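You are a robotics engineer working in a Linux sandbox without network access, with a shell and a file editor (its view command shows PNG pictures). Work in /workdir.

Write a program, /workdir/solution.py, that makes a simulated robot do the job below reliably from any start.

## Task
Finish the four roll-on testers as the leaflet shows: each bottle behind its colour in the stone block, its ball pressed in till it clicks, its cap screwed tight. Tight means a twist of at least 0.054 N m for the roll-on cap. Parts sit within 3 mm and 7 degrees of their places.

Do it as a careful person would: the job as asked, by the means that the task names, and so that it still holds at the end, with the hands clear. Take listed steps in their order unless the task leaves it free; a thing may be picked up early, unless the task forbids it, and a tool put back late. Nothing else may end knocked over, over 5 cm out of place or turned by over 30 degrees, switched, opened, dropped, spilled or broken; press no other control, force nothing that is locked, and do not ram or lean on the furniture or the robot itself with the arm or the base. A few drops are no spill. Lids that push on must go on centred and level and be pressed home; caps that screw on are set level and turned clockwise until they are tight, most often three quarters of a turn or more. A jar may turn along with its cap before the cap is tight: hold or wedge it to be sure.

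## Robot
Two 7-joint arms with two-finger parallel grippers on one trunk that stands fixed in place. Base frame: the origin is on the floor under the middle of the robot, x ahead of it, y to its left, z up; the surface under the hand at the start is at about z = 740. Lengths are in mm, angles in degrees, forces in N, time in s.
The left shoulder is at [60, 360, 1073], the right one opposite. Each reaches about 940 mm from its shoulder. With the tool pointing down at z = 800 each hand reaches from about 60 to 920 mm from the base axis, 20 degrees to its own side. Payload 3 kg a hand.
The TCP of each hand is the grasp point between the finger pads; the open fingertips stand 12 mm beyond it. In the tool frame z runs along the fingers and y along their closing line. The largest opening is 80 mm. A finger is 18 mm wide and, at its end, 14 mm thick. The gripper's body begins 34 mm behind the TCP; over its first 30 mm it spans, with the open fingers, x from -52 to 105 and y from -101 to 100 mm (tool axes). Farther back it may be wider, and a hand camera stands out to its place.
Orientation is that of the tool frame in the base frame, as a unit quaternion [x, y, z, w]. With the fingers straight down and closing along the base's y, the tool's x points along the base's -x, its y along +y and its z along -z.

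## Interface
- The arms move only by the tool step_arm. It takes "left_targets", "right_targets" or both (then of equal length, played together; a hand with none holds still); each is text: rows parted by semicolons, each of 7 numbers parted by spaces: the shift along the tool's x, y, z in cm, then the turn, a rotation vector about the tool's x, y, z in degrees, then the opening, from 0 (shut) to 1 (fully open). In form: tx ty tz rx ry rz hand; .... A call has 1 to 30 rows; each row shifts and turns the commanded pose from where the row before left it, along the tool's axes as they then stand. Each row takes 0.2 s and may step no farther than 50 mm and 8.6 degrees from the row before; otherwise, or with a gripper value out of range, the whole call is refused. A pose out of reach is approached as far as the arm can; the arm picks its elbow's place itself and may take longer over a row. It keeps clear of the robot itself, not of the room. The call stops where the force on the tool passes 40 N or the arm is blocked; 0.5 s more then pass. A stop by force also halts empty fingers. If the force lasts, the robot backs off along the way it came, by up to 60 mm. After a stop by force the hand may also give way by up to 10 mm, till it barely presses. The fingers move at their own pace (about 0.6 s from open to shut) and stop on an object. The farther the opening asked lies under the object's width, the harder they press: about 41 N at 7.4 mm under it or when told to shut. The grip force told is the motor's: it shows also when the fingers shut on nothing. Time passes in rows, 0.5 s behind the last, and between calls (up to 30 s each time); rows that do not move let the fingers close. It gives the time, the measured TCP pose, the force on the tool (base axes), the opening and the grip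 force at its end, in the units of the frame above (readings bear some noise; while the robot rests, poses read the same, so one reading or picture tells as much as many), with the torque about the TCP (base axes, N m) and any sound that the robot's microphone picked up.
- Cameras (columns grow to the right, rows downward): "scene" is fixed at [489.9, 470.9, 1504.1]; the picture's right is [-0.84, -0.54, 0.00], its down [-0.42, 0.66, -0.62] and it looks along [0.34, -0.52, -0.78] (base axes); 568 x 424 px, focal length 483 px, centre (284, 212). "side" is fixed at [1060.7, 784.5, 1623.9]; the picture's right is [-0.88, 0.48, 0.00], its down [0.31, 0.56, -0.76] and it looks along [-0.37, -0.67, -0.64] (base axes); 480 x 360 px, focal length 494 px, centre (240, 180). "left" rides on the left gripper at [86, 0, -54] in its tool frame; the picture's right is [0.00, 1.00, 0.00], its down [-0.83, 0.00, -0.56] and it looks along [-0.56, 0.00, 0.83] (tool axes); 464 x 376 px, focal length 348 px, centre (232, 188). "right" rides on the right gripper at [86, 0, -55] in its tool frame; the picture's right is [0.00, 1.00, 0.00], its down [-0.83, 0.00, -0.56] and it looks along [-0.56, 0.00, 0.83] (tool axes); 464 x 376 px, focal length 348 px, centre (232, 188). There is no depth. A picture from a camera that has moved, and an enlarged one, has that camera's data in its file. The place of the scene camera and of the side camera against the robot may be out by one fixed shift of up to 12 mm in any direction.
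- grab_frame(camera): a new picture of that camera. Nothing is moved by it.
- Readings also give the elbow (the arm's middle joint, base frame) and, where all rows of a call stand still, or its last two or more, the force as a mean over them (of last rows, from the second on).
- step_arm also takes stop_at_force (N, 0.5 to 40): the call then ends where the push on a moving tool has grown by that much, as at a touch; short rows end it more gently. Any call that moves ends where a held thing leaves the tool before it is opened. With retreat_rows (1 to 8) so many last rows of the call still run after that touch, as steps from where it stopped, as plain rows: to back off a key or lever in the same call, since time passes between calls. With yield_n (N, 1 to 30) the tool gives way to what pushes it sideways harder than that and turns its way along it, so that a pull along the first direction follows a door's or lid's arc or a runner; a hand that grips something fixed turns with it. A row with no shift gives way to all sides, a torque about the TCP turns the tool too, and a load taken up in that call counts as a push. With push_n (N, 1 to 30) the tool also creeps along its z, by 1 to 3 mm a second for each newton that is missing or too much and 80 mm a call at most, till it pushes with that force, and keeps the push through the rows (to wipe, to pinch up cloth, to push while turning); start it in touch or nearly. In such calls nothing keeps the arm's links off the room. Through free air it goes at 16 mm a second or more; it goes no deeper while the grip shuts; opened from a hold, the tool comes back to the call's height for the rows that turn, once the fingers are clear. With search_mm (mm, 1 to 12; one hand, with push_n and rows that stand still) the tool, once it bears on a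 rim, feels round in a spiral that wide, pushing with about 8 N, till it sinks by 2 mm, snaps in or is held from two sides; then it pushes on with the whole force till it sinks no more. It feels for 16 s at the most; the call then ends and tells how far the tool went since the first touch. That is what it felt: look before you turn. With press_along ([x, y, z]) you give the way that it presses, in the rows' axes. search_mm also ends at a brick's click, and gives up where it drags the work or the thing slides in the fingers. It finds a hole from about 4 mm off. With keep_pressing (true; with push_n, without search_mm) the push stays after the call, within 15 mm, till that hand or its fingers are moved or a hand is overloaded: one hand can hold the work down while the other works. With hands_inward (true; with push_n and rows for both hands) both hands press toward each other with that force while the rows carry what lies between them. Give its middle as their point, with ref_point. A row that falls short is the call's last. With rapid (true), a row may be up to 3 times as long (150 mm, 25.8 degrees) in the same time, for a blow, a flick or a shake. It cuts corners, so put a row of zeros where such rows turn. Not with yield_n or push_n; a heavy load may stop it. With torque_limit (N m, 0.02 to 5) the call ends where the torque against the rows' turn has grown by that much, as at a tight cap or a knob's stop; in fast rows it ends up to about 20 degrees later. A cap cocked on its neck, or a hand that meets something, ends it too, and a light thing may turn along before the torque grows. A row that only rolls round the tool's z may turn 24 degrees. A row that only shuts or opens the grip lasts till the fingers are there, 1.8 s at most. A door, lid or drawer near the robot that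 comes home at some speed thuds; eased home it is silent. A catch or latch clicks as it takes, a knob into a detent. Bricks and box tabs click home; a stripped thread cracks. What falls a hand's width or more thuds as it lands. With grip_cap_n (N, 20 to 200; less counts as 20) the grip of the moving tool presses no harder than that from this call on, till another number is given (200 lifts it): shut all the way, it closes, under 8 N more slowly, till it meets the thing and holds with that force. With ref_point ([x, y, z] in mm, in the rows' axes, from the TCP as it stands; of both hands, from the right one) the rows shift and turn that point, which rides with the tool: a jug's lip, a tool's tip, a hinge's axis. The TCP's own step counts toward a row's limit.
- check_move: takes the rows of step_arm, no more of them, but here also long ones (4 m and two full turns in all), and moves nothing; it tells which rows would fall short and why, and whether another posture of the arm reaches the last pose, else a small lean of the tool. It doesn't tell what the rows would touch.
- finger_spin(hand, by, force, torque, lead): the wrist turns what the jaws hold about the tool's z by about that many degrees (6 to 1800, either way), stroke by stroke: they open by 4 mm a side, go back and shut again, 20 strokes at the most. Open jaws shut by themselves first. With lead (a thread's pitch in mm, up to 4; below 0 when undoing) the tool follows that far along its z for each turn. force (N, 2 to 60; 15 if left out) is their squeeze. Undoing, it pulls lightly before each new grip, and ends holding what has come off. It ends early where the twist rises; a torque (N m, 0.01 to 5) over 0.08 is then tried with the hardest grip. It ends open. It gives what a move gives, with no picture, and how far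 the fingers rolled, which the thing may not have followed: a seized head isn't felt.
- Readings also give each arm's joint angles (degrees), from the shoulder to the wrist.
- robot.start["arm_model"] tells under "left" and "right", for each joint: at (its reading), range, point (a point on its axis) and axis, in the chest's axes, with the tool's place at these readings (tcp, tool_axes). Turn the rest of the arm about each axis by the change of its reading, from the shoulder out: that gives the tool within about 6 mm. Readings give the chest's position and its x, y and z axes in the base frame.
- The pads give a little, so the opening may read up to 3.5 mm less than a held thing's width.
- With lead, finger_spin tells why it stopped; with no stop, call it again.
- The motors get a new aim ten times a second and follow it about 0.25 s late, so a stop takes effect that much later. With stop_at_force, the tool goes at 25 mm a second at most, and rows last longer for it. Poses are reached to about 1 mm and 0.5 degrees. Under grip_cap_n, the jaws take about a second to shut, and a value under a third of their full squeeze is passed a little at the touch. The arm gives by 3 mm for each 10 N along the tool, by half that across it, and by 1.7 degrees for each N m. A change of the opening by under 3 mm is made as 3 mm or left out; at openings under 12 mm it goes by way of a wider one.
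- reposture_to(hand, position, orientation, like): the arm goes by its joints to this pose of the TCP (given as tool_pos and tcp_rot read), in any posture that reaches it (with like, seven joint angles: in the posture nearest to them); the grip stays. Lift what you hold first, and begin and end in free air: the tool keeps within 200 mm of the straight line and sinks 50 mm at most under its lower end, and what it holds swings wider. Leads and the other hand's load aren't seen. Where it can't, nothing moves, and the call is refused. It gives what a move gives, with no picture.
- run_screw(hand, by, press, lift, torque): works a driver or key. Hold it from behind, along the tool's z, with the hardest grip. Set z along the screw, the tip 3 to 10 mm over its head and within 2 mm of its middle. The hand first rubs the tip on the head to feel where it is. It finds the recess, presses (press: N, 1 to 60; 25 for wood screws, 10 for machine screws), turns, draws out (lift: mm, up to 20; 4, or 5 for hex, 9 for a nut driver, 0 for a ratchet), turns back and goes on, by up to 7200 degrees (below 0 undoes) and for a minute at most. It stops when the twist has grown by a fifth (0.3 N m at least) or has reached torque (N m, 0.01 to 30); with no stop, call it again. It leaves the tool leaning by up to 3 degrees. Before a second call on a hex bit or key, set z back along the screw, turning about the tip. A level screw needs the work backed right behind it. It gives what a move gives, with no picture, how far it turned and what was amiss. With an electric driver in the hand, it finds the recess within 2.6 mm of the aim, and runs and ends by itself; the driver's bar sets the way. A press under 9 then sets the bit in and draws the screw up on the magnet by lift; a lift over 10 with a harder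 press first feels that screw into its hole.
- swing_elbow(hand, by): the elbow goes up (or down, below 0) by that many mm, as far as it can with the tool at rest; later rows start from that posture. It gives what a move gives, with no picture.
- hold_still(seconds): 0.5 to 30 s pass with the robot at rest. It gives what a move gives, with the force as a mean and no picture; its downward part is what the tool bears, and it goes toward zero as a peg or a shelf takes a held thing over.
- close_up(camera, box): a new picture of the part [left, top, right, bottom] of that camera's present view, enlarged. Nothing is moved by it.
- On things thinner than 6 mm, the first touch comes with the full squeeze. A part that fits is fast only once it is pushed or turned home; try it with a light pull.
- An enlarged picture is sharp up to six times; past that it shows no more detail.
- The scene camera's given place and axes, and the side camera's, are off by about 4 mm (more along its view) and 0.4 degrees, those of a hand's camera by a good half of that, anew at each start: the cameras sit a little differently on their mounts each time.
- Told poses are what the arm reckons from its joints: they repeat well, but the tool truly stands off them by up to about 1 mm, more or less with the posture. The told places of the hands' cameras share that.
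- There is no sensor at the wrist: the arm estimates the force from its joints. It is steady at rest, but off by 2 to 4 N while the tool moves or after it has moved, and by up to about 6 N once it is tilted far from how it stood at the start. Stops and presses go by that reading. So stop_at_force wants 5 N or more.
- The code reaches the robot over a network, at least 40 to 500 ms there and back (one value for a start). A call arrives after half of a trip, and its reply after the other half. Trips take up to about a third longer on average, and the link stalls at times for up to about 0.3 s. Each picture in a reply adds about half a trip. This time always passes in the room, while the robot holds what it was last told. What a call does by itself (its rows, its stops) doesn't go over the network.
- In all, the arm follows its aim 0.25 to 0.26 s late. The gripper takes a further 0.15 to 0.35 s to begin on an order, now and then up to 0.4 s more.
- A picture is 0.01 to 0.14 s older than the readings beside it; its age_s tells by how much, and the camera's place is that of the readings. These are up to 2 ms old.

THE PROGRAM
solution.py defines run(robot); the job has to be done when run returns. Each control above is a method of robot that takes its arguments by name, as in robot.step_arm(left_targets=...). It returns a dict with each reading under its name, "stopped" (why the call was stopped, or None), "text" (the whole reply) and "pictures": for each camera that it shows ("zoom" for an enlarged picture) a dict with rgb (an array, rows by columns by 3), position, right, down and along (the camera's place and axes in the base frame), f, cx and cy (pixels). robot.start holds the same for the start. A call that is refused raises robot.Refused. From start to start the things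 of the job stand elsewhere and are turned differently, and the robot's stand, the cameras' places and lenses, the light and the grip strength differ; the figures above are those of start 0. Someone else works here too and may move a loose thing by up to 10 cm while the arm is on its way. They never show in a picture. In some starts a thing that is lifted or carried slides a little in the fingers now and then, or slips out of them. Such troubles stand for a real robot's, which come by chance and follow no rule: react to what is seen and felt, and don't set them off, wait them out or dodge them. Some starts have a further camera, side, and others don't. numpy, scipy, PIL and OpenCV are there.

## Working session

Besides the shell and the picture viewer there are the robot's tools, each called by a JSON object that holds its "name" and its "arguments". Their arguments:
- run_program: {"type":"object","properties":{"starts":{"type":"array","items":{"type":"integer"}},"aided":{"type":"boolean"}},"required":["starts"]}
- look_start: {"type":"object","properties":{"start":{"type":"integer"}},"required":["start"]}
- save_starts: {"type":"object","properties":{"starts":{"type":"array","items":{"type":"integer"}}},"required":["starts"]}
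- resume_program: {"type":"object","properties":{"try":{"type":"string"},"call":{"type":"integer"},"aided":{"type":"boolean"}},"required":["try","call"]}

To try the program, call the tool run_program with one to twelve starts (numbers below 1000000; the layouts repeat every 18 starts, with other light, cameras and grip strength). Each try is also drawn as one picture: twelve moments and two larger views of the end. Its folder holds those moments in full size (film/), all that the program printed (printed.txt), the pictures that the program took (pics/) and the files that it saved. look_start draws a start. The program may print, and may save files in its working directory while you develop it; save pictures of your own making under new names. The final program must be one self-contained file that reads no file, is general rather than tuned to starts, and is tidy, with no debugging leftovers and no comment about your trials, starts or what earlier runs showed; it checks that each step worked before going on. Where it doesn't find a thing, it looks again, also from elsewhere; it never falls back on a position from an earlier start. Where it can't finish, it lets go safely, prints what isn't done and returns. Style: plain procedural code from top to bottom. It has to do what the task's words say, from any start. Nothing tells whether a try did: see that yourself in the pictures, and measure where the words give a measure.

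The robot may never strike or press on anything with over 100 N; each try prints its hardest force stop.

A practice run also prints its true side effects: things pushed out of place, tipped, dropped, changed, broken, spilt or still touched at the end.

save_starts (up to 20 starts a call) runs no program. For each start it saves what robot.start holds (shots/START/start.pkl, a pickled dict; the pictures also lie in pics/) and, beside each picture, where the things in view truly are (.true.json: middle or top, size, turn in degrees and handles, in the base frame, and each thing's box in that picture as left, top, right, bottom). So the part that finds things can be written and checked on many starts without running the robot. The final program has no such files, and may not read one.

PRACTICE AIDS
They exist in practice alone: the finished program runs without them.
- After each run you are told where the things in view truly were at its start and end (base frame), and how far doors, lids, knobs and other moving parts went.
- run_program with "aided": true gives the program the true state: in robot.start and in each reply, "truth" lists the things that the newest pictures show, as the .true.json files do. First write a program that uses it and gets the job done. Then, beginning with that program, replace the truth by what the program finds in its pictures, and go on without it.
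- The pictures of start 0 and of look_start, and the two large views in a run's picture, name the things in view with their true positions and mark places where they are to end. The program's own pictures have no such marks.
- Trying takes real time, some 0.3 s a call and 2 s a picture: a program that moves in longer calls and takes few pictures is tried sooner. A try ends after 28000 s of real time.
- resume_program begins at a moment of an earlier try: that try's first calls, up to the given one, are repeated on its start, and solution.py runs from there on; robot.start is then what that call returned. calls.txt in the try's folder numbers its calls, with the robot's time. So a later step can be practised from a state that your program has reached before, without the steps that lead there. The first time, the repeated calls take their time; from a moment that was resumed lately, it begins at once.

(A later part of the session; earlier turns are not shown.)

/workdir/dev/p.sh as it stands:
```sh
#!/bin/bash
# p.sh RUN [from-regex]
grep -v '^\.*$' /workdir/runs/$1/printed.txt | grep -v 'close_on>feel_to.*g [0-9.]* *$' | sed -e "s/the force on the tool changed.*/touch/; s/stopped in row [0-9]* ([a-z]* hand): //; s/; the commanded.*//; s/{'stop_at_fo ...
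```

{"name": "run_program", "arguments": {"starts": [3,8,9,12,1,6], "aided": true}}

```text
start 3: the program ran to its end; ended at 1797 s after 1041 calls; force stops 0; side effects: none; picture: runs/039_start3/film.png
truly, at the start (base frame, mm): stone tester block middle [572.0, 5.0, 754.0], turned 4.0 degrees; lavender roll-on bottle middle [638.0, 323.0, 775.0], turned -96.0 degrees; mint roll-on bottle middle [650.0, 110.0, 775.0], turned -90.0 degrees; calendula roll-on bottle middle [520.0, 137.0, 775.0], turned -43.0 degrees; rose roll-on bottle middle [658.0, 240.0, 775.0], turned 67.0 degrees; roller ball middle [683.0, -74.0, 765.0], turned -92.0 degrees; roll-on cap middle [619.0, -103.0, 754.0], turned -68.0 degrees; roller ball middle [682.0, -119.0, 765.0], turned -92.0 degrees; roll-on cap middle [577.0, -96.0, 754.0], turned -96.0 degrees; roller ball middle [681.0, -164.0, 765.0], turned -92.0 degrees; roll-on cap middle [495.0, -130.0, 754.0], turned -100.0 degrees; roller ball middle [679.0, -209.0, 765.0], turned -92.0 degrees; roll-on cap middle [540.0, -208.0, 750.0], turned -110.0 degrees; roller ball holder middle [681.0, -141.0, 751.0], turned -92.0 degrees; roll-on tester leaflet middle [853.0, 77.0, 873.0], turned -96.0 degrees
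truly, at the end (base frame, mm): stone tester block middle [572.0, 6.0, 754.0], turned 4.0 degrees; lavender roll-on bottle middle [502.0, 11.0, 785.0], turned 136.0 degrees; mint roll-on bottle middle [548.0, 15.0, 785.0], turned 141.0 degrees; calendula roll-on bottle middle [594.0, 18.0, 785.0], turned 151.0 degrees; rose roll-on bottle middle [639.0, 20.0, 785.0], turned -60.0 degrees; roll-on cap middle [548.0, 15.0, 824.0], turned 155.0 degrees; roll-on cap middle [502.0, 11.0, 824.0], turned 31.0 degrees; roll-on cap middle [594.0, 18.0, 824.0], turned 128.0 degrees; roll-on cap middle [639.0, 20.0, 824.0], turned -163.0 degrees; sage spray bottle middle [530.0, 561.0, 786.0], turned -90.0 degrees; nettle dropper bottle middle [596.0, 561.0, 791.0], turned -112.0 degrees; cayenne pill bottle middle [530.0, 627.0, 775.0], turned -101.0 degrees; ginger pill bottle middle [662.0, 561.0, 775.0], turned -79.0 degrees; hawthorn spray bottle middle [596.0, 627.0, 786.0], turned -68.0 degrees
                                                                                                                                                                                                                                                                                                                                                                                                                                                                                                                                                                                                                                                                                                                                                                                                                                                                                                                                                                                                                                                                                                                                                                                                                                                                                                                                                                                                                                              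                                                                                                                                                                                                                                                                                                                                                                                                                                    
#123 INJECT drop bottle at [550.7  85.8 870.  -38.4   0. ]
#125 orange tester, bottle: injected
#155 INJECT drop bottle at [651.9 177.6 870.  -29.7  -0.3]
#157 pink tester, bottle: injected
#309 INJECT drop ball at [614.2 -50.8 860.9  37.3  -0.2]
#311 green tester, ball: injected
#441 green tester, ball: the ball does not come to rest over its place
#495 green tester, ball: the left arm was stopped: stopped in row 6 (left hand): the held thing left the tool; the 
#538 green tester, ball: the ball is not where it was seen
#683 INJECT drop cap at [608.6 -86.1 872.7 137.3   8. ]
#685 green tester, cap: injected
#1041 All four testers are finished.
elbow (-440.1, 940) rss 184 cpu 209

start 8: the program ran to its end; ended at 1625 s after 1024 calls; force stops 0; side effects: none; picture: runs/039_start8/film.png
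truly, at the start (base frame, mm): stone tester block middle [642.0, 87.0, 754.0], turned -142.0 degrees; lavender roll-on bottle middle [621.0, 245.0, 775.0], turned -167.0 degrees; mint roll-on bottle middle [688.0, 224.0, 775.0], turned 177.0 degrees; calendula roll-on bottle middle [578.0, 227.0, 775.0], turned -66.0 degrees; rose roll-on bottle middle [746.0, 213.0, 775.0], turned -63.0 degrees; roller ball middle [734.0, -144.0, 765.0], turned -90.0 degrees; roll-on cap middle [577.0, -64.0, 754.0], turned -126.0 degrees; roller ball middle [734.0, -189.0, 765.0], turned -90.0 degrees; roll-on cap middle [573.0, -159.0, 754.0], turned -87.0 degrees; roller ball middle [733.0, -234.0, 765.0], turned -90.0 degrees; roll-on cap middle [517.0, -46.0, 750.0], turned -21.0 degrees; roller ball middle [733.0, -279.0, 765.0], turned -90.0 degrees; roll-on cap middle [615.0, -165.0, 754.0], turned -82.0 degrees; roller ball holder middle [733.0, -212.0, 751.0], turned -90.0 degrees; sage spray bottle middle [580.0, 561.0, 786.0], turned -90.0 degrees; nettle dropper bottle middle [646.0, 561.0, 791.0], turned -112.0 degrees
truly, at the end (base frame, mm): stone tester block middle [640.0, 88.0, 754.0], turned -143.0 degrees; lavender roll-on bottle middle [701.0, 122.0, 785.0], turned 97.0 degrees; mint roll-on bottle middle [664.0, 94.0, 785.0], turned -41.0 degrees; calendula roll-on bottle middle [627.0, 66.0, 785.0], turned -170.0 degrees; rose roll-on bottle middle [591.0, 38.0, 785.0], turned 90.0 degrees; roller ball middle [701.0, 122.0, 823.0], turned 128.0 degrees; roll-on cap middle [701.0, 122.0, 824.0], turned -9.0 degrees; roller ball middle [664.0, 94.0, 823.0], turned 39.0 degrees; roll-on cap middle [627.0, 66.0, 824.0], turned 154.0 degrees; roller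 ball middle [627.0, 66.0, 823.0], turned 151.0 degrees; roll-on cap middle [591.0, 38.0, 824.0], turned -77.0 degrees; roller ball middle [591.0, 38.0, 823.0], turned 32.0 degrees; roll-on cap middle [664.0, 94.0, 824.0], turned 45.0 degrees; sage spray bottle middle [580.0, 561.0, 786.0], turned -90.0 degrees; nettle dropper bottle middle [646.0, 561.0, 791.0], turned -112.0 degrees; cayenne pill bottle middle [580.0, 627.0, 775.0], turned -101.0 degrees
                                                                                                                                                                                                                                                                                                                                                                                                                                                                                                                                                                                                                                                                                                                                                                                                                                                                                                                                                                                                                                                                                                                                                                                                                                                                                                                                                                                                                                                                                                                                                                                                                                                                                                                                                                                                                                                                                                                                                                                                                   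                                                    
#79 INJECT drop bottle at [664.  182.1 869.9 -31.1   0.1]
#81 purple tester, bottle: injected
#118 INJECT drop bottle at [670.8 120.2 869.9 -30.   -0. ]
#120 green tester, bottle: injected
#345 INJECT drop ball at [ 730.9 -173.1  851.1   45.8    0. ]
#347 green tester, ball: injected
#450 INJECT drop cap at [650.1  52.  889.9 -22.5   8.2]
#452 purple tester, cap: injected
#797 pink tester, cap: the cap stands 21.9 mm off its height
#1024 All four testers are finished.
elbow (-423.0, 25) rss 184 cpu 160

start 9: the program ran to its end; ended at 1448 s after 866 calls; force stops 0; side effects: none; picture: runs/039_start9/film.png
truly, at the start (base frame, mm): stone tester block middle [652.0, 71.0, 754.0], turned -77.0 degrees; lavender roll-on bottle middle [640.0, 234.0, 775.0], turned -124.0 degrees; mint roll-on bottle middle [725.0, 216.0, 775.0], turned -133.0 degrees; calendula roll-on bottle middle [520.0, 117.0, 775.0], turned -80.0 degrees; rose roll-on bottle middle [754.0, 298.0, 775.0], turned 130.0 degrees; roller ball middle [709.0, -97.0, 765.0], turned -103.0 degrees; roll-on cap middle [512.0, -50.0, 754.0], turned -126.0 degrees; roller ball middle [699.0, -140.0, 765.0], turned -103.0 degrees; roll-on cap middle [565.0, -59.0, 754.0], turned -71.0 degrees; roller ball middle [689.0, -184.0, 765.0], turned -103.0 degrees; roll-on cap middle [471.0, -126.0, 754.0], turned -93.0 degrees; roller ball middle [678.0, -228.0, 765.0], turned -103.0 degrees; roll-on cap middle [486.0, -206.0, 754.0], turned -110.0 degrees; roller ball holder middle [694.0, -162.0, 751.0], turned -103.0 degrees; roll-on tester leaflet middle [875.0, -75.0, 873.0], turned -95.0 degrees
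truly, at the end (base frame, mm): stone tester block middle [652.0, 71.0, 754.0], turned -77.0 degrees; lavender roll-on bottle middle [647.0, 141.0, 785.0], turned 106.0 degrees; mint roll-on bottle middle [657.0, 97.0, 785.0], turned 107.0 degrees; calendula roll-on bottle middle [666.0, 51.0, 785.0], turned -18.0 degrees; rose roll-on bottle middle [677.0, 7.0, 785.0], turned 4.0 degrees; roller ball middle [647.0, 141.0, 823.0], turned 96.0 degrees; roll-on cap middle [657.0, 97.0, 824.0], turned 109.0 degrees; roller ball middle [657.0, 97.0, 823.0], turned 178.0 degrees; roll-on cap middle [647.0, 141.0, 824.0], turned 88.0 degrees; roller ball middle [666.0, 51.0, 823.0], turned 177.0 degrees; roll-on cap middle [666.0, 51.0, 824.0], turned 14.0 degrees; roller ball middle [677.0, 7.0, 823.0], turned 175.0 degrees; roll-on cap middle [677.0, 7.0, 824.0], turned 154.0 degrees; sage spray bottle middle [530.0, 561.0, 786.0], turned -90.0 degrees
                                                                                                                                                                                                                                                                                                                                                                                                                                                                                                                                                                                                                                                                                                                                                                                                                                                                                                                                                                                                                                                                                                                                                                                                                                                                                                                                                                                                                                                                                         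                                                                                                                                                                                                                                                                                                                                                                                                                                                                                                                                                                                
#96 INJECT drop bottle at [723.7 214.3 910.3 -90.2  -0.3]
#98 green tester, bottle: injected
#131 INJECT drop bottle at [561.9  98.8 870.3 -29.8  -0. ]
#133 orange tester, bottle: injected
#322 INJECT drop ball at [676.8 -51.7 870.7  61.9   0.2]
#324 orange tester, ball: injected
#409 orange tester, ball: the ball does not show from close by
#473 INJECT drop cap at [622.8  94.6 878.2 -41.2   8. ]
#475 purple tester, cap: injected
#866 All four testers are finished.
elbow (-424.1, 590) rss 184 cpu 134

start 12: the program ran to its end; ended at 1602 s after 905 calls; force stops 0; side effects: none; picture: runs/039_start12/film.png
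truly, at the start (base frame, mm): stone tester block middle [695.0, 102.0, 754.0], turned -4.0 degrees; lavender roll-on bottle middle [616.0, 245.0, 775.0], turned -108.0 degrees; mint roll-on bottle middle [725.0, 223.0, 775.0], turned -119.0 degrees; calendula roll-on bottle middle [621.0, 202.0, 775.0], turned -46.0 degrees; rose roll-on bottle middle [742.0, 305.0, 775.0], turned -70.0 degrees; roller ball middle [784.0, -143.0, 765.0], turned -121.0 degrees; roll-on cap middle [691.0, -31.0, 750.0], turned -9.0 degrees; roller ball middle [761.0, -181.0, 765.0], turned -121.0 degrees; roll-on cap middle [539.0, -62.0, 754.0], turned -65.0 degrees; roller ball middle [738.0, -220.0, 765.0], turned -121.0 degrees; roll-on cap middle [601.0, -84.0, 754.0], turned -126.0 degrees; roller ball middle [715.0, -259.0, 765.0], turned -121.0 degrees; roll-on cap middle [438.0, -79.0, 754.0], turned -112.0 degrees; roller ball holder middle [749.0, -201.0, 751.0], turned -121.0 degrees; roll-on tester leaflet middle [921.0, 118.0, 873.0], turned -91.0 degrees
truly, at the end (base frame, mm): stone tester block middle [695.0, 102.0, 754.0], turned -4.0 degrees; lavender roll-on bottle middle [626.0, 118.0, 785.0], turned 58.0 degrees; mint roll-on bottle middle [673.0, 115.0, 785.0], turned -105.0 degrees; calendula roll-on bottle middle [719.0, 111.0, 785.0], turned 14.0 degrees; rose roll-on bottle middle [765.0, 107.0, 785.0], turned 160.0 degrees; roll-on cap middle [626.0, 118.0, 824.0], turned -20.0 degrees; roll-on cap middle [571.0, 50.0, 750.0], turned -59.0 degrees; roller ball middle [653.0, 52.0, 747.0], turned -156.0 degrees; roll-on cap middle [673.0, 115.0, 824.0], turned 121.0 degrees; roll-on cap middle [765.0, 107.0, 824.0], turned 120.0 degrees
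                                                                                                                                                                                                                                                                                                                                                                                                                                                                                                                                                                                                                                                                                                                                                                                                                                                                                                                                                                                                                                                                                                                                                                                                                                                                                                                                                                                                                                                                                                                                                                                                                                                                                                                                                              
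#102 green tester, bottle: injected
#133 INJECT drop bottle at [660.6 165.5 910.  -45.1   0.1]
#135 orange tester, bottle: injected
#296 INJECT drop ball at [720.7 -11.4 864.8  30.   16. ]
#298 orange tester, ball: injected
#350 orange tester, ball: no hand has room to take the ball
#388 orange tester, ball: no hand has room to take the ball
#426 orange tester, ball: no hand has room to take the ball
#464 orange tester, ball: no hand has room to take the ball
#498 orange tester, ball: no hand has room to take the ball
#538 orange tester, ball: no hand has room to take the ball
#575 INJECT drop cap at [608.1  95.3 884.9 -30.    8. ]
#577 purple tester, cap: injected
#689 pink tester, cap: the cap is not where it was seen
#905 Not done: orange ball, orange cap
elbow (-424.0, 715) rss 184 cpu 201

start 1: the program ran to its end; ended at 1660 s after 897 calls; force stops 0; side effects: none; picture: runs/039_start1/film.png
truly, at the start (base frame, mm): stone tester block middle [611.0, 34.0, 754.0], turned 65.0 degrees; lavender roll-on bottle middle [487.0, 150.0, 775.0], turned -132.0 degrees; mint roll-on bottle middle [681.0, 226.0, 775.0], turned -98.0 degrees; calendula roll-on bottle middle [539.0, 206.0, 775.0], turned 115.0 degrees; rose roll-on bottle middle [630.0, 212.0, 775.0], turned -50.0 degrees; roller ball middle [680.0, -151.0, 765.0], turned -86.0 degrees; roll-on cap middle [545.0, -102.0, 754.0], turned -96.0 degrees; roller ball middle [683.0, -196.0, 765.0], turned -86.0 degrees; roll-on cap middle [651.0, -98.0, 754.0], turned -78.0 degrees; roller ball middle [685.0, -241.0, 765.0], turned -86.0 degrees; roll-on cap middle [504.0, -39.0, 750.0], turned -6.0 degrees; roller ball middle [688.0, -286.0, 765.0], turned -86.0 degrees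; roll-on cap middle [598.0, -153.0, 750.0], turned -62.0 degrees; roll-on tester leaflet middle [827.0, 85.0, 873.0], turned -90.0 degrees; roller ball holder middle [684.0, -219.0, 751.0], turned -86.0 degrees
truly, at the end (base frame, mm): stone tester block middle [611.0, 34.0, 754.0], turned 65.0 degrees; lavender roll-on bottle middle [572.0, -24.0, 785.0], turned -28.0 degrees; mint roll-on bottle middle [592.0, 17.0, 785.0], turned 114.0 degrees; calendula roll-on bottle middle [612.0, 59.0, 785.0], turned -55.0 degrees; rose roll-on bottle middle [631.0, 101.0, 785.0], turned -168.0 degrees; roller ball middle [572.0, -24.0, 823.0], turned -106.0 degrees; roll-on cap middle [572.0, -24.0, 824.0], turned 36.0 degrees; roller ball middle [592.0, 17.0, 823.0], turned 142.0 degrees; roll-on cap middle [592.0, 17.0, 824.0], turned 120.0 degrees; roller ball middle [612.0, 59.0, 823.0], turned 125.0 degrees; roll-on cap middle [612.0, 59.0, 824.0], turned 41.0 degrees; roller ball middle [631.0, 101.0, 823.0], turned 172.0 degrees; roll-on cap middle [631.0, 101.0, 824.0], turned -9.0 degrees; roller ball holder middle [684.0, -219.0, 751.0], turned -86.0 degrees
                                                                                                                                                                                                                                                                                                                                                                                                                                                                                                                                                                                                                                                                                                                                                                                                                                                                                                                                                                                                                                                                                                                                                                                                                                                          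                                                                                                                                                                                                                                                                                                                                                                                                                                                                                                                                                                                                                                                                                                                                                                                                                                                                   
#80 INJECT drop bottle at [493.1 138.9 870.1  11.8  -0.4]
#82 purple tester, bottle: injected
#137 INJECT drop bottle at [ 587.   109.2  870.1 -125.    -0.1]
#139 orange tester, bottle: injected
#269 INJECT drop ball at [ 639.8 -103.9  857.9   54.4    0.1]
#271 purple tester, ball: injected
#413 INJECT drop cap at [560.4 -52.4 890.1  40.3   8. ]
#415 purple tester, cap: injected
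#897 All four testers are finished.
elbow (-437.0, 441) rss 183 cpu 137

start 6: the program ran to its end; ended at 2256 s after 1386 calls; force stops 0; side effects: none; picture: runs/039_start6/film.png
truly, at the start (base frame, mm): stone tester block middle [588.0, 26.0, 754.0], turned -68.0 degrees; lavender roll-on bottle middle [468.0, 246.0, 775.0], turned -152.0 degrees; mint roll-on bottle middle [678.0, 199.0, 775.0], turned -123.0 degrees; calendula roll-on bottle middle [589.0, 158.0, 775.0], turned -95.0 degrees; rose roll-on bottle middle [559.0, 237.0, 775.0], turned -38.0 degrees; roller ball middle [697.0, -76.0, 765.0], turned -84.0 degrees; roll-on cap middle [513.0, -119.0, 754.0], turned -90.0 degrees; roller ball middle [701.0, -120.0, 765.0], turned -84.0 degrees; roll-on cap middle [511.0, -187.0, 750.0], turned 3.0 degrees; roller ball middle [706.0, -165.0, 765.0], turned -84.0 degrees; roll-on cap middle [443.0, -97.0, 750.0], turned -106.0 degrees; roller ball middle [711.0, -210.0, 765.0], turned -84.0 degrees; roll-on cap middle [560.0, -221.0, 754.0], turned -115.0 degrees; roller ball holder middle [704.0, -143.0, 751.0], turned -84.0 degrees; roll-on tester leaflet middle [862.0, 79.0, 873.0], turned -94.0 degrees; sage spray bottle middle [530.0, 561.0, 786.0], turned -90.0 degrees
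truly, at the end (base frame, mm): stone tester block middle [589.0, 26.0, 754.0], turned -68.0 degrees; lavender roll-on bottle middle [571.0, 93.0, 785.0], turned 107.0 degrees; mint roll-on bottle middle [589.0, 52.0, 785.0], turned 40.0 degrees; calendula roll-on bottle middle [607.0, 9.0, 785.0], turned -94.0 degrees; rose roll-on bottle middle [624.0, -34.0, 785.0], turned 90.0 degrees; roll-on cap middle [571.0, 93.0, 824.0], turned 145.0 degrees; roller ball middle [619.0, -6.0, 779.0], turned -112.0 degrees; roll-on cap middle [514.0, -205.0, 750.0], turned -83.0 degrees; roll-on cap middle [589.0, 52.0, 824.0], turned 95.0 degrees; roll-on cap middle [624.0, -34.0, 824.0], turned 1.0 degrees; sage spray bottle middle [530.0, 561.0, 786.0], turned -90.0 degrees; nettle dropper bottle middle [596.0, 561.0, 791.0], turned -112.0 degrees; ginger pill bottle middle [662.0, 561.0, 775.0], turned -79.0 degrees
                                                                                                                                                                                                                                                                                                                                                                                                                                                                                                                                                                                                                                                                                                                                                                                                                                                                                                                                                                                                                                                                                                                                                                                                                                                                                                                                                                                                                                                                                                                                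                                                                                                                                                                                                                       
#229 purple tester, bottle: the bottle does not show from close by
#387 INJECT drop ball at [631.4 -14.4 870.5 -27.9  -0.1]
#389 green tester, ball: injected
#425 orange tester, ball: the ball is not in its place
#536 orange tester, ball: no ball is to be seen
#568 orange tester, ball: the ball is not in its place
#644 orange tester, ball: the ball does not show from close by
#685 orange tester, ball: the ball is not where it was seen
#758 orange tester, ball: no hand has room to take the ball
#827 orange tester, ball: the ball does not show from close by
#961 INJECT drop cap at [587.9  -3.4 881.1 129.5   8. ]
#963 green tester, cap: injected
#1039 pink tester, cap: the cap is not in its place
#1375 stuck cap [0.6, -0.5, 0.9]
#1386 Not done: orange ball, orange cap
elbow (-425.1, 137) rss 202 cpu 242
```

```bash
cd /workdir; dev/p.sh 039_start3 '#309' 200 | awk '/#683/{exit} {print}' | grep -v '^ *block\|^ *release' | head -150
```

```text
#309 INJECT drop ball at [614.2 -50.8 860.9 37.3 -0.2]
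 #310 471s put_in>aim>travel r [582.5, -74.9, 860.9] F [2.7, 1.9, -1.0] g 18.0 thud
green tester, ball: injected
 #316 reposture right j3 21 -> [21.8, 18.9, 7.1, 117.2, -3.2, 43.9, -6.7] 
#333 SURVEY table 740.0 block [572.1 5.9 768. 3.8 0. ] holder [ 678.9 -142. 762. -92.1 0. ] leaflet [757.6 84.2 740. -96. 0. ] missing 0 [{'bottle': 0, 'ball': 0}, {'bottle': 0}, {'bottle': 0}, {'bott
 ball[ 681 -165 765 0 0]0.86 ball[ 680 -209 765 0 0]0.86 cap[ 540 -207 751 70 -90]0.89 cap[ 495 -130 755 0 0]0.87 cap[ 618 -103 755 0 0]0.70 cap[577 -96 755 0 0]0.72 ball[638 -91 747 314 -90]0.94S
#334 plan ball right cost 24 [ 680.8 -164.8 776.3 60. 0. ] [594.4 17.4 834.8 30. 0. ] [0, 0, 14] 
 #336 reposture right j3 -15 -> [-5.5, -34.6, 6.4, 148.7, 3.8, 66.2, -46.9] 
 locate ball [ 681.4 -163.4 765. -0. 0. ] moved [ 0.5 1.4 0. -0. ] q 0.89 err [0.4 0.6 0. ] tilt 0
 held: true-believed in tool frame [-0.5 -0.3 0.3] tilt 1 believed 0
 locate orange in block [594.6 17.3 785.2 -0. 0. ] moved [-1. -0.2 -0. -0. ] q 0.59 err [0.6 0.3 0.2] tilt 0
 #346 517s put_in>move r sf12 [595.6, 16.6, 847.5] F [2.4, 1.7, 0.7] g 12.8 
 #347 518s put_in>move r sf12 [594.6, 17.7, 848.5] F [3.2, 1.3, -0.2] g 12.8 
 #348 519s put_in>move r sf12 [593.8, 17.0, 847.5] F [2.5, 1.9, 0.5] g 12.8 
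 #349 521s put_in>feel_to r sf6 [594.9, 17.6, 835.7] F [0.0, 0.7, 1.4] g 12.8 touch
 #350 522s press r p28 [597.3, 18.9, 834.2] F [-3.4, -2.0, 26.8] g 13.3 snap
 locate orange in block [594.8 16.7 785.1 -0. 0. ] moved [-0.5 -0.5 -0. -0. ] q 0.76 err [ 0.8 -0.3 0.1] tilt 0
 sits_home ball 2 True
#356 plan ball right cost 23 [ 680. -209.4 776.3 15. 0. ] [641.2 20.3 834.9 30. 0. ] [0, 0, 14] 
 locate ball [ 680.3 -208.7 765. -0. 0. ] moved [ 0.3 0.7 -0. -0. ] q 0.88 err [1.3 0.3 0. ] tilt 0
 held: true-believed in tool frame [-1. -0.3 -0. ] tilt 1 believed -0
 locate pink in block [640.7 20.3 785. 0. -0. ] moved [-0.6 0. 0. 0. ] q 0.87 err [0.7 0.3 0. ] tilt 0
 #366 546s put_in>move r sf12 [640.2, 19.4, 847.1] F [0.6, -0.4, 1.3] g 12.8 
 #367 547s put_in>move r sf12 [640.9, 20.3, 848.1] F [-0.1, -0.1, 0.6] g 12.8 
 #368 548s put_in>feel_to r sf6 [641.0, 20.6, 835.5] F [0.2, 2.0, 0.6] g 12.8 touch
 #369 550s press r p28 [643.9, 22.9, 834.0] F [-0.7, -1.6, 26.3] g 13.3 snap
 locate pink in block [640.8 20. 785. -0. -0. ] moved [-0.6 -0.6 -0. -0. ] q 0.88 err [0.8 0. 0. ] tilt 0
 sits_home ball 3 True
 #378 reposture left j3 -9 -> [-5.3, -35.1, 6.1, 149.1, 4.0, 66.0, -46.9] 
 #383 reposture left j3 23 -> [32.7, 45.4, 7.1, 79.3, -6.1, 55.7, -168.8] 
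 #388 reposture left j3 -8 -> [33.5, 45.0, 5.9, 80.1, -5.5, 55.1, -79.2] 
 RECOGNISE ball 3 from [637.5 -90.6 747. 314. -90. ] -> [635. -88.1 747. 135. -90. ] score 1.26 err [-1. -0.1 0. ] tilt 90
#391 plan ball left cost 54 [ 631.5 -91.6 754.5 -135. 0. ] [607.5 209.3 754.5 60. 0. ] [0, 5, 8] RELAY
 #393 reposture left j3 -6 -> [33.6, 45.1, 5.8, 79.8, -4.8, 55.3, -4.6] 
 locate ball [635.6 -89. 747. 133.5 -90. ] moved [ 0.6 -0.9 0. -1.5] q 0.75 err [-0.4 -1. 0. ] tilt 90
 held: true-believed in tool frame [ 0.7 -0.6 0.4] tilt 91 believed -90
 #406 624s set_down>feel_to l sf5 [607.7, 209.4, 754.2] F [1.2, 0.5, 0.6] g 21.2 touch
 #411 reposture left j3 -13 -> [9.8, 19.3, 5.6, 123.9, -3.5, 36.6, 77.6] 
 #416 reposture left j3 30 -> [8.2, 19.3, 7.7, 124.0, -4.7, 36.8, -55.6] 
 RECOGNISE ball 3 from [605. 205. 747. -30. -90.] -> [605. 206.2 747. 330. -90. ] score 1.22 err [-1. 0.2 0. ] tilt 90
#422 plan ball left cost 64 [ 611.3 202.6 757.2 -210. 25. ] [ 546.9 4.6 830.8 -105. -65. ] [25, 0, 14] 
 #424 reposture left j3 -18 -> [10.4, 19.4, 5.4, 123.6, -2.9, 37.4, 92.7] 
 locate ball [603.2 206.6 747. 330.3 -90. ] moved [-1.8 0.4 0. 0.3] q 0.77 err [-2.8 0.6 0. ] tilt 90
 #434 reposture left j3 67 -> [2.5, 18.2, 13.5, 122.5, -6.5, 39.9, -189.4] 
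 held: true-believed in tool frame [-2.4 -0.9 3.1] tilt 0 believed -0
 SLID [-2.4 -0.6 -2.6] -11.16702841252904 err [ 1.4 4. -6.1] tilt 0
 locate green in block [547.3 15. 784.9 -0. -0. ] moved [-0.3 -0.2 -0. -0. ] q 0.67 err [-0.7 1. -0.1] tilt 0
 held: true-believed in tool frame [-4.4 0.6 5.3] tilt 11 believed 0
 SLID [-1.2 -0.5 -9.6] 6.962015294693223 err [ -0.4 3. -16.3] tilt 11
 locate green in block [547.3 15.1 784.9 0. -0. ] moved [-0.2 0.2 -0. 0. ] q 0.76 err [-0.7 1.1 -0.1] tilt 0
 held: true-believed in tool frame [-10.9 1.7 11.7] tilt 5 believed 0
 SLID [-1.7 -0. -4.8] -6.265551474888791 err [ 0. 6.8 -20. ] tilt 5
 locate green in block [547.1 15.1 784.9 -0. -0. ] moved [-0.3 0.1 -0. -0. ] q 0.66 err [-0.9 1.1 -0.1] tilt 0
green tester, ball: the ball does not come to rest over its place
 #446 reposture left j3 -24 -> [-2.8, 5.3, 16.6, 137.3, -2.0, 37.7, 0.6] 
 held: true-believed in tool frame [-14.3 1.3 15.9] tilt 11 believed 0
 #450 704s lay_aside>set_down>feel_to l sf5 [492.6, 252.7, 773.9] F [3.7, 0.5, -2.0] g 12.8 
 #463 reposture left j3 20 -> [18.1, -21.2, 4.5, 135.1, 1.7, 66.1, 21.6] 
#474 SURVEY table 740.0 block [572.1 6.1 768. 3.8 0. ] holder [ 679. -141.7 762. -91.3 0. ] leaflet [757.4 83.9 740. -95.9 0. ] missing 0 [{'bottle': 0, 'ball': 0}, {'bottle': 0}, {'bottle': 0, 'ball'
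 cap[ 495 -129 755 0 0]0.88 cap[ 540 -207 751 69 -90]0.88 cap[ 618 -103 755 0 0]0.72 cap[577 -95 755 0 0]0.74 ball[501 252 747 167 -90]0.90S
 #477 reposture left j3 -14 -> [-5.5, -34.7, 6.2, 148.7, 4.2, 66.1, -47.2] 
 RECOGNISE ball 3 from [500.9 251.5 747. 167.2 -90. ] -> [502.1 251.5 747. 350. -90. ] score 1.28 err [-0.9 0.5 0. ] tilt 90
#486 plan ball left cost 45 [509.3 250.2 757.1 -10. -50. ] [539.7 9.5 830.8 30. 40. ] [-50, 0, 14] 
 locate ball [502.1 251.4 747. 347.8 -90. ] moved [-0. -0.1 0. -2.2] q 0.76 err [-0.9 0.4 0. ] tilt 90
 #495 769s travel>travel>move l [512.7, 74.7, 890.3] F [-0.2, 0.5, 0.0] g 0.0 the held thing left the tool
green tester, ball: the left arm was stopped: the held thing left the tool
 #508 reposture right j3 -7 -> [-5.1, -34.7, 5.9, 148.8, 3.6, 66.2, -46.5] 
 #513 reposture right j3 23 -> [18.7, 18.6, 0.0, 85.2, 7.0, 97.3, 18.3] 
#518 SURVEY table 740.0 block [572.1 6.1 768. 3.8 0. ] holder [ 679. -141.6 762. -91.6 0. ] leaflet [757.4 83.5 740. -95.8 0. ] missing 0 [{'bottle': 0, 'ball': 0}, {'bottle': 0}, {'bottle': 0, 'ball'
 cap[ 540 -207 751 70 -90]0.90 cap[ 495 -129 755 0 0]0.88 cap[577 -96 755 0 0]0.72 cap[ 618 -103 755 0 0]0.71 ball[571 50 751 0 0]0.81S
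 #521 reposture right j3 -16 -> [-5.3, -34.9, 6.1, 149.0, 3.9, 65.7, -46.9] 
 #526 reposture right j3 24 -> [29.9, 31.1, 9.7, 102.7, -6.6, 46.9, 72.6] 
 #531 reposture right j3 30 -> [30.7, 30.7, 9.0, 103.1, -6.5, 46.7, -47.0] 
 RECOGNISE ball 3 from [570.6 49.7 751. 0. 0. ] -> [571.9 49.7 751. 0. 0. ] score 0.97 err [ 0.9 -0.3 0. ] tilt 180
#534 plan ball right cost 85 [571.9 54.7 763.5 90. -8. ] [505. 210. 763.5 90. -8. ] [-8, 5, 8] RELAY
 #536 reposture right j3 24 -> [32.9, 30.8, 6.4, 102.9, -4.4, 46.5, -123.3] 
 locate ball [578.9 39.9 751. -0. -0. ] moved [ 7.1 -9.8 -0. -0. ] q 0.06 err [-15.1 22.9 -72. ] tilt 0
green tester, ball: the ball is not where it was seen
 #542 reposture right j3 -11 -> [34.4, 32.1, 7.6, 94.9, -12.0, 58.9, -42.2] 
 #547 reposture right j3 -7 -> [8.4, 18.6, 12.2, 86.1, 3.7, 96.4, 20.4] 
 #555 reposture left j3 -10 -> [-4.9, -35.2, 6.0, 149.3, 3.8, 65.5, -46.6] 
 #560 reposture left j3 23 -> [19.0, 18.4, -0.6, 85.7, 7.2, 97.0, 18.1] 
#565 SURVEY table 740.0 block [572.2 5.9 768. 3.8 0. ] holder [ 679.1 -142. 762. -91.5 0. ] leaflet [757.4 83.6 740. -95.9 0. ] missing 0 [{'bottle': 0, 'ball': 0}, {'bottle': 0}, {'bottle': 0, 'ball'
 cap[ 495 -130 755 0 0]0.89 cap[ 540 -208 751 70 -90]0.87 cap[ 618 -103 755 0 0]0.71 cap[577 -95 755 0 0]0.73 ball[500 105 747 336 -90]0.91S
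 #568 reposture left j3 -16 -> [-5.7, -34.9, 6.2, 148.8, 4.4, 66.3, -47.5] 
 #576 reposture left j3 -11 -> [23.5, 11.7, 6.3, 135.9, -2.5, 32.4, -43.3] 
 RECOGNISE ball 3 from [500.2 105.1 747. 336.3 -90. ] -> [498.9 106.4 747. 140. -90. ] score 1.23 err [-1.1 0.4 0. ] tilt 90
 #580 reposture left j3 -11 -> [22.8, 11.7, 7.0, 135.6, -2.1, 33.2, 91.3] 
#582 plan ball right cost 49 [493.3 111. 757.4 140. -45. ] [548.6 4. 830.8 90. 45. ] [-45, 0, 14] 
 #584 reposture right j3 -7 -> [-4.7, -34.9, 5.7, 149.0, 3.6, 65.8, -46.4] 
 #587 reposture right j3 26 -> [45.4, 29.4, 5.7, 107.2, -3.8, 43.7, -87.0] 
 locate ball [500.5 106.4 747. 141.9 -90. ] moved [1.6 0. 0. 1.9] q 0.81 err [0.5 0.4 0. ] tilt 90
 #598 reposture right j3 -7 -> [24.9, 20.4, 9.2, 118.7, -4.9, 41.4, -52.4] 
 held: true-believed in tool frame [ 0.5 0.1 -0.5] tilt 1 believed -0
 locate green in block [548.9 16.7 785. -0. 0. ] moved [ 0.3 2.4 -0. -0. ] q 0.79 err [ 0.9 2.7 -0. ] tilt 0
 #601 954s put_in>move r sf12 [549.0, 4.5, 843.4] F [0.6, -2.2, 0.7] g 12.8 
 #602 955s put_in>move r sf12 [549.4, 4.1, 843.3] F [0.7, -1.3, 0.7] g 12.8 
 #603 956s put_in>move r sf12 [548.3, 3.7, 844.4] F [0.3, -1.1, -1.1] g 12.8 
 #604 957s put_in>feel_to r sf6 [548.9, 4.2, 832.3] F [0.8, -0.9, 0.0] g 12.8 touch
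 #605 959s press r p28 [549.7, 4.1, 830.8] F [-1.8, -0.1, 27.4] g 12.8 snap
 locate green in block [548.4 15.1 785. 0. -0. ] moved [-0.2 0.8 -0. 0. ] q 0.86 err [0.4 1.1 0. ] tilt 0
 sits_home ball 1 True
#611 plan cap right cost 8 [577.3 -95.4 765. 135. 8. ] [502.7 11.2 834.5 30. 8. ] [8, 0, 14] 
 locate cap [577.3 -95.8 754.6 0. 0. ] moved [ 0. -0.3 0. 0. ] q 0.80 err [0.3 0.2 0.6] tilt 0
 upturned -0.73
 #620 reposture right j3 24 -> [21.2, 20.1, 4.3, 118.2, 9.3, 44.8, -116.1] 
 held: true-believed in tool frame [-0.6 0. -0.6] tilt 0 believed 0
 locate purple in block [503.2 10.8 785.4 0. 0. ] moved [-0.4 -0.5 -0. 0. ] q 0.81 err [1.2 0.8 0.4] tilt 0
 #623 989s put_in>move r sf12 [502.9, 10.6, 864.5] F [2.0, 0.1, 1.1] g 20.3 
 #624 991s put_in>feel_to r sf6 [503.2, 10.9, 840.8] F [0.0, -0.1, 1.0] g 20.3 touch
#628 arc right [503.5 11.4 834.9 180. 8. ] -45.0 look -45.0
 #630 reposture right j3 -13 -> [34.5, 13.6, 5.7, 128.1, -6.2, 30.7, 15.1] 
 locate purple in block [502.8 10.5 785.3 -0. 0. ] moved [-0.3 -0.6 -0. -0. ] q 0.87 err [ 0.8 -0.5 0.3] tilt 0
 cap-bottle yaw -105 bottle yaw -96.0 cap z 830.0
 #657 reposture right j3 -6 -> [37.3, 16.6, 3.2, 126.1, -12.1, 31.3, 49.9] 
 locate purple in block [503.3 10.6 785.1 0. 0. ] moved [ 0. -0.4 -0. 0. ] q 0.85 err [ 1.3 -0.4 0.1] tilt 0
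 cap-bottle yaw -82 bottle yaw -119.0 cap z 824.0
 label [0 0 0 0 9 9 8 7 7 8 8 9 9 9 9]
 locate purple in block [503.2 10.3 785.1 0. 0. ] moved [-0. -0.6 0. 0. ] q 0.82 err [ 1.2 -0.7 0.1] tilt 0
 cap-bottle yaw -105 bottle yaw 136.0 cap z 824.0
 label [9 9 9 9 0 0 0 0 0 0 0 0 0 0 0]
 #672 1106s screw_tight>tap>feel_to r sf5 [502.7, 11.0, 851.8] F [-1.6, 1.1, 1.1] g 0.0 touch
 tap cap rise 0.1 tilt 8.0 true z [502.0, 11.0, 824.0]
#674 plan cap right cost 7 [ 618. -102.8 765. 135. 8. ] [549.2 14. 834.6 150. 8. ] [8, 0, 14] 
 #676 reposture right j3 -8 -> [35.7, 17.9, 5.7, 121.1, -14.7, 41.7, 97.1] 
 locate cap [ 619. -102.8 754.6 0. 0. ] moved [1. 0. 0. 0.] q 0.80 err [-0. 0.2 0.6] tilt 0
 upturned -0.79
```

```bash
cd /workdir; dev/p.sh 039_start8 '#6[0-9][0-9] arc' 200 | grep -v '^ *block\|^ *release\|reposture' | awk '/#9[0-9][0-9]/{exit} {print}' | tail -62
```

```text
(no output)
```

```bash
cd /workdir; dev/p.sh 039_start9 '#322' 220 | grep -v '^ *block\|^ *release\|reposture\|put_in>move' | awk '/#473/{exit} {print}' | tail -42; grep -h RECOG runs/039*/printed.txt
```

```text
#322 INJECT drop ball at [676.8 -51.7 870.7 61.9 0.2]
 #323 481s put_in>aim>travel r [657.7, -86.5, 870.0] F [-0.5, 1.2, -0.7] g 18.0 thud
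orange tester, ball: injected
#350 SURVEY table 740.3 block [652.7 71.8 768.3 -77.4 0. ] holder [ 692.8 -163.3 762.3 -103.4 0. ] leaflet [780.7 -67.8 740.3 -94.4 0. ] missing 0 [{'bottle': 0, 'ball': 0}, {'bottle': 0, 'ball': 0}, {'bottle': 0}, {'bot
 ball[ 679 -229 765 0 0]0.94 cap[ 471 -126 755 0 0]0.86 cap[ 487 -206 755 0 0]0.87 cap[512 -50 755 0 0]0.85 cap[566 -58 755 0 0]0.84 ball[660 -71 747 48 -90]0.94S
#351 plan ball right cost 24 [ 679.3 -228.6 776.6 30. 0. ] [677.5 6.6 835.1 75. 0. ] [0, 0, 14] 
 locate ball [ 678.8 -228.3 765.3 0. 0. ] moved [-0.5 0.3 -0. 0. ] q 0.93 err [ 0.8 -0.3 0.3] tilt 0
 held: true-believed in tool frame [0.4 0. 0.2] tilt 2 believed 0
 locate pink in block [676.9 5.9 785.5 0. 0. ] moved [-0. 0.1 -0. 0. ] q 0.81 err [-0.1 -0.1 0.5] tilt 0
 #363 532s put_in>feel_to r sf6 [677.0, 5.9, 836.0] F [0.5, 0.9, 1.3] g 13.0 touch
 #364 533s press r p28 [678.8, 7.3, 834.2] F [-3.7, -2.0, 26.8] g 13.0 snap
 locate pink in block [676.5 5.4 785.4 -0. 0. ] moved [-0.9 -0.2 -0. -0. ] q 0.82 err [ 0.5 -0.6 0.4] tilt 0
 sits_home ball 3 True
 RECOGNISE ball 3 from [660.3 -71.2 747.3 48.2 -90. ] -> [657.8 -72.5 747.3 235. -90. ] score 1.07 err [-0.2 0.5 0.3] tilt 90
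#386 plan ball left cost 25 [653.7 -78.5 755.5 55. 5. ] [ 487.3 280. 755.5 -180. 5. ] [5, 0, 14] RELAY
 locate ball [659.5 -71.8 747.3 231.9 -90. ] moved [ 1.7 0.7 0. -3.1] q 0.86 err [1.5 1.2 0.3] tilt 90
 held: true-believed in tool frame [-1. -0. -0.9] tilt 91 believed 90
 #401 601s set_down>feel_to l sf5 [487.2, 279.8, 756.2] F [-0.7, 1.5, 3.1] g 12.8 touch
 #407 check_move: right hand would fall short: row 7 (row 7: the arm would meet the other arm; short by 8.0 mm and 1.0 degrees; another posture of the arm reaches the last pose)
 #408 check_move: right hand would fall short: row 7 (row 7: the arm would meet the other arm; short by 6.0 mm and 0.0 degrees; another posture of the arm reaches the last pose)
 #409 check_move: right hand would fall short: row 7 (row 7: the arm would meet the other arm; short by 6.0 mm and 1.0 degrees; another posture of the arm reaches the last pose)
orange tester, ball: the ball does not show from close by
#431 SURVEY table 740.3 block [652.9 71.6 768.3 -77.4 0. ] holder [ 693.1 -163.1 762.3 -103.8 0. ] leaflet [780.9 -68.6 740.3 -94.5 0. ] missing 0 [{'bottle': 0, 'ball': 0}, {'bottle': 0, 'ball': 0}, {'bottle': 0}, {'bot
 cap[ 472 -126 755 0 0]0.85 cap[512 -50 755 0 0]0.83 cap[ 487 -207 755 0 0]0.86 cap[566 -58 755 0 0]0.83 ball[487 281 747 185 -90]0.74S
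 RECOGNISE ball 3 from [487.4 281.3 747.3 184.5 -90. ] -> [481.1 280. 747.3 0. -90. ] score 1.28 err [0.1 0. 0.3] tilt 90
#443 plan ball left cost 41 [488.4 280. 757.8 0. -40. ] [657.6 48.6 831.1 15. 50. ] [-40, 0, 14] 
 locate ball [481.4 279.9 747.3 -0.9 -90. ] moved [ 0.3 -0.1 0. -0.9] q 0.71 err [ 0.4 -0.1 0.3] tilt 90
 held: true-believed in tool frame [-1. 0.1 0.7] tilt 1 believed 0
 locate orange in block [668.8 52.8 785.3 -0. -0. ] moved [ 1.1 1.5 0. -0. ] q 0.72 err [2.8 1.8 0.3] tilt 0
 #456 681s put_in>feel_to l sf6 [657.9, 50.0, 832.5] F [-3.5, -1.0, 2.2] g 12.8 touch
 #457 683s press l p28 [657.9, 48.8, 830.6] F [-4.9, 0.2, 27.7] g 13.0 snap
 locate orange in block [668.6 53. 785.2 -0. 0. ] moved [ 0.9 1.7 -0. -0. ] q 0.77 err [2.6 1. 0.2] tilt 0
 sits_home ball 2 True
#463 plan cap left cost 3 [566. -58. 765.3 -30. 8. ] [647.6 141.1 834.8 -45. 8. ] [8, 0, 14] 
 locate cap [565.8 -57.9 754.8 0. 0. ] moved [-0.2 0. 0.1 0. ] q 0.91 err [0.8 1.1 0.8] tilt 0
 upturned -0.62
    RECOGNISE bottle 3 from [483.8 136.7 775.1   0.    0. ] -> [483.8 136.7 775.1   0.    0. ] score 1.12 err [-0.2  0.7  0.1] tilt 0
    RECOGNISE bottle 3 from [593.1 116.  775.1   0.    0. ] -> [593.1 116.  775.1   0.    0. ] score 1.04 err [ 0.1 -0.   0.1] tilt 0
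    RECOGNISE ball 3 from [ 636.4 -166.4  747.1  106.9  -90. ] -> [ 635.2 -166.4  747.1  140.   -90. ] score 1.23 err [ 0.2 -0.4  0.1] tilt 90
    RECOGNISE ball 3 from [ 480.  -245.   747.1   30.   -90. ] -> [ 480.  -245.   747.1   30.   -90. ] score 1.23 err [0.  0.  0.1] tilt 90
    RECOGNISE cap 3 from [540.  -67.8 754.6   0.    0. ] -> [540.  -67.8 754.6   0.    0. ] score 1.07 err [0.  1.2 0.6] tilt 0
    RECOGNISE bottle 3 from [688.1 178.7 775.    0.    0. ] -> [688.1 178.7 775.    0.    0. ] score 0.99 err [-0.9  0.7 -0. ] tilt 0
    RECOGNISE bottle 3 from [656.5 172.2 775.    0.    0. ] -> [656.5 171.  775.    0.    0. ] score 1.06 err [-1.5  2.  -0. ] tilt 0
    RECOGNISE ball 3 from [653.4  51.2 747.  295.8 -90. ] -> [653.4  52.5 747.  115.  -90. ] score 1.23 err [ 0.4  0.5 -0. ] tilt 90
    RECOGNISE ball 3 from [653.2  51.9 747.  117.1 -90. ] -> [653.2  51.9 747.  115.  -90. ] score 1.27 err [ 0.2 -0.1 -0. ] tilt 90
    RECOGNISE ball 3 from [653.1  51.3 747.  298.1 -90. ] -> [653.1  51.3 747.  115.  -90. ] score 1.22 err [ 0.1 -0.7 -0. ] tilt 90
    RECOGNISE ball 3 from [653.1  51.9 747.  117.4 -90. ] -> [651.9  53.2 747.  110.  -90. ] score 1.24 err [-1.1  1.2 -0. ] tilt 90
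    RECOGNISE ball 3 from [653.2  52.3 747.  128.3 -90. ] -> [653.2  52.3 747.  115.  -90. ] score 1.16 err [ 0.2  0.3 -0. ] tilt 90
    RECOGNISE ball 3 from [652.9  52.5 747.  117.7 -90. ] -> [652.9  51.2 747.  115.  -90. ] score 1.23 err [-0.1 -0.8 -0. ] tilt 90
    RECOGNISE cap 3 from [480.3  -6.5 754.5   0.    0. ] -> [480.3  -5.3 754.5   0.    0. ] score 1.13 err [-1.7  1.7  0.5] tilt 0
    RECOGNISE bottle 3 from [542.5  93.6 775.    0.    0. ] -> [542.5  92.4 775.    0.    0. ] score 1.02 err [-0.5  0.4  0. ] tilt 0
    RECOGNISE bottle 3 from [611.3 148.4 750.  222.1 -90. ] -> [612.5 148.4 750.  225.  -90. ] score 1.01 err [0.5 0.4 0. ] tilt 90
    RECOGNISE bottle 3 from [530. 205. 750. -30. -90.] -> [530.  206.2 750.  330.  -90. ] score 1.07 err [0.  0.2 0. ] tilt 90
    RECOGNISE ball 3 from [637.5 -90.6 747.  314.  -90. ] -> [635.  -88.1 747.  135.  -90. ] score 1.26 err [-1.  -0.1  0. ] tilt 90
    RECOGNISE ball 3 from [605. 205. 747. -30. -90.] -> [605.  206.2 747.  330.  -90. ] score 1.22 err [-1.   0.2  0. ] tilt 90
    RECOGNISE ball 3 from [500.9 251.5 747.  167.2 -90. ] -> [502.1 251.5 747.  350.  -90. ] score 1.28 err [-0.9  0.5  0. ] tilt 90
    RECOGNISE ball 3 from [570.6  49.7 751.    0.    0. ] -> [571.9  49.7 751.    0.    0. ] score 0.97 err [ 0.9 -0.3  0. ] tilt 180
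    RECOGNISE ball 3 from [500.2 105.1 747.  336.3 -90. ] -> [498.9 106.4 747.  140.  -90. ] score 1.23 err [-1.1  0.4  0. ] tilt 90
    RECOGNISE cap 3 from [623.3 -64.  750.5 100.2 -90. ] -> [624.6 -64.  750.5 100.  -90. ] score 1.01 err [0.6 0.  0.5] tilt 90
    RECOGNISE bottle 3 from [543.4 147.6 750.1 290.9 -90. ] -> [540.9 150.1 750.1 115.  -90. ] score 0.89 err [-1.1  0.1  0.1] tilt 90
    RECOGNISE bottle 3 from [480.  230.  750.1 -30.  -90. ] -> [495.  236.2 750.1 215.  -90. ] score 0.25 err [-31.  -22.8   0.1] tilt 90
    RECOGNISE bottle 3 from [635.5  99.  750.1  24.2 -90. ] -> [635.5 100.3 750.1  20.  -90. ] score 0.81 err [0.5 0.3 0.1] tilt 90
    RECOGNISE bottle 3 from [ 480.  -320.   750.1   30.   -90. ] -> [ 480.  -320.   750.1   30.   -90. ] score 0.95 err [0.  0.  0.1] tilt 90
    RECOGNISE bottle 3 from [527.  260.7 750.1 219.5 -90. ] -> [525.7 259.5 750.1 220.  -90. ] score 0.99 err [-0.3  0.5  0.1] tilt 90
    RECOGNISE ball 1 from [872.8 288.7 747.1 275.5 -90. ] -> [874.1 285.  747.1 355.  -90. ] score 0.39 err [303.1 192.  -75.9] tilt 0
    RECOGNISE ball 3 from [785.2 288.9 751.1   0.    0. ] -> [786.4 285.1 747.1  80.  -90. ] score 0.52 err [215.4 192.1 -75.9] tilt 0
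    RECOGNISE ball 3 from [786.  289.2 751.1   0.    0. ] -> [787.2 285.4 747.1  90.  -90. ] score 0.51 err [216.2 192.4 -75.9] tilt 0
    RECOGNISE cap 3 from [ 496.2 -164.7  754.6    0.     0. ] -> [ 497.5 -163.5  754.6    0.     0. ] score 1.10 err [1.5 0.5 0.6] tilt 180
    RECOGNISE cap 3 from [505.  280.  755.1   0.  110. ] -> [511.2 276.2 750.6 345.  -90. ] score 0.92 err [ 1.2 -0.8  0.6] tilt 89
    RECOGNISE bottle 3 from [621.6 172.1 749.9 205.8 -90. ] -> [621.6 172.1 749.9 205.  -90. ] score 0.94 err [ 0.6  1.1 -0.1] tilt 90
    RECOGNISE bottle 3 from [480.  205.  749.9 150.  -90. ] -> [485.  212.5 749.9 150.  -90. ] score 1.09 err [ 0.   1.5 -0.1] tilt 90
    RECOGNISE bottle 3 from [530.  280.  749.9   0.  -90. ] -> [532.5 278.8 749.9   0.  -90. ] score 1.01 err [ 1.5  0.8 -0.1] tilt 90
    RECOGNISE bottle 3 from [664.9 124.3 802.9   0.    0. ] -> [663.7 124.3 802.5   0.    0. ] score 1.04 err [ 0.7  0.3 -0.5] tilt 0
    RECOGNISE ball 3 from [ 727.9 -182.2  764.9    0.     0. ] -> [ 722.9 -182.2  772.9    0.     0. ] score 1.09 err [-0.1 -0.2 -0.1] tilt 0
    RECOGNISE cap 3 from [712.2  25.3 750.4  53.5 -90. ] -> [712.2  24.1 750.4  55.  -90. ] score 1.07 err [0.2 0.1 0.4] tilt 89
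    RECOGNISE bottle 3 from [759.5 212.3 750.3 163.7 -90. ] -> [762.  213.6 750.3 345.  -90. ] score 0.97 err [2.  1.6 0.3] tilt 90
    RECOGNISE bottle 3 from [530.  305.  750.3   0.  -90. ] -> [530.  310.  750.3   0.  -90. ] score 1.06 err [1.  1.  0.3] tilt 90
    RECOGNISE bottle 3 from [555.7 105.2 775.3   0.    0. ] -> [555.7 104.  775.3   0.    0. ] score 1.05 err [0.7 1.  0.3] tilt 0
    RECOGNISE ball 3 from [660.3 -71.2 747.3  48.2 -90. ] -> [657.8 -72.5 747.3 235.  -90. ] score 1.07 err [-0.2  0.5  0.3] tilt 90
    RECOGNISE ball 3 from [487.4 281.3 747.3 184.5 -90. ] -> [481.1 280.  747.3   0.  -90. ] score 1.28 err [0.1 0.  0.3] tilt 90
    RECOGNISE cap 3 from [614.3 102.  782.8   0.    0. ] -> [613.  103.2 782.6   0.    0. ] score 1.13 err [1.  1.2 0.6] tilt 0
```

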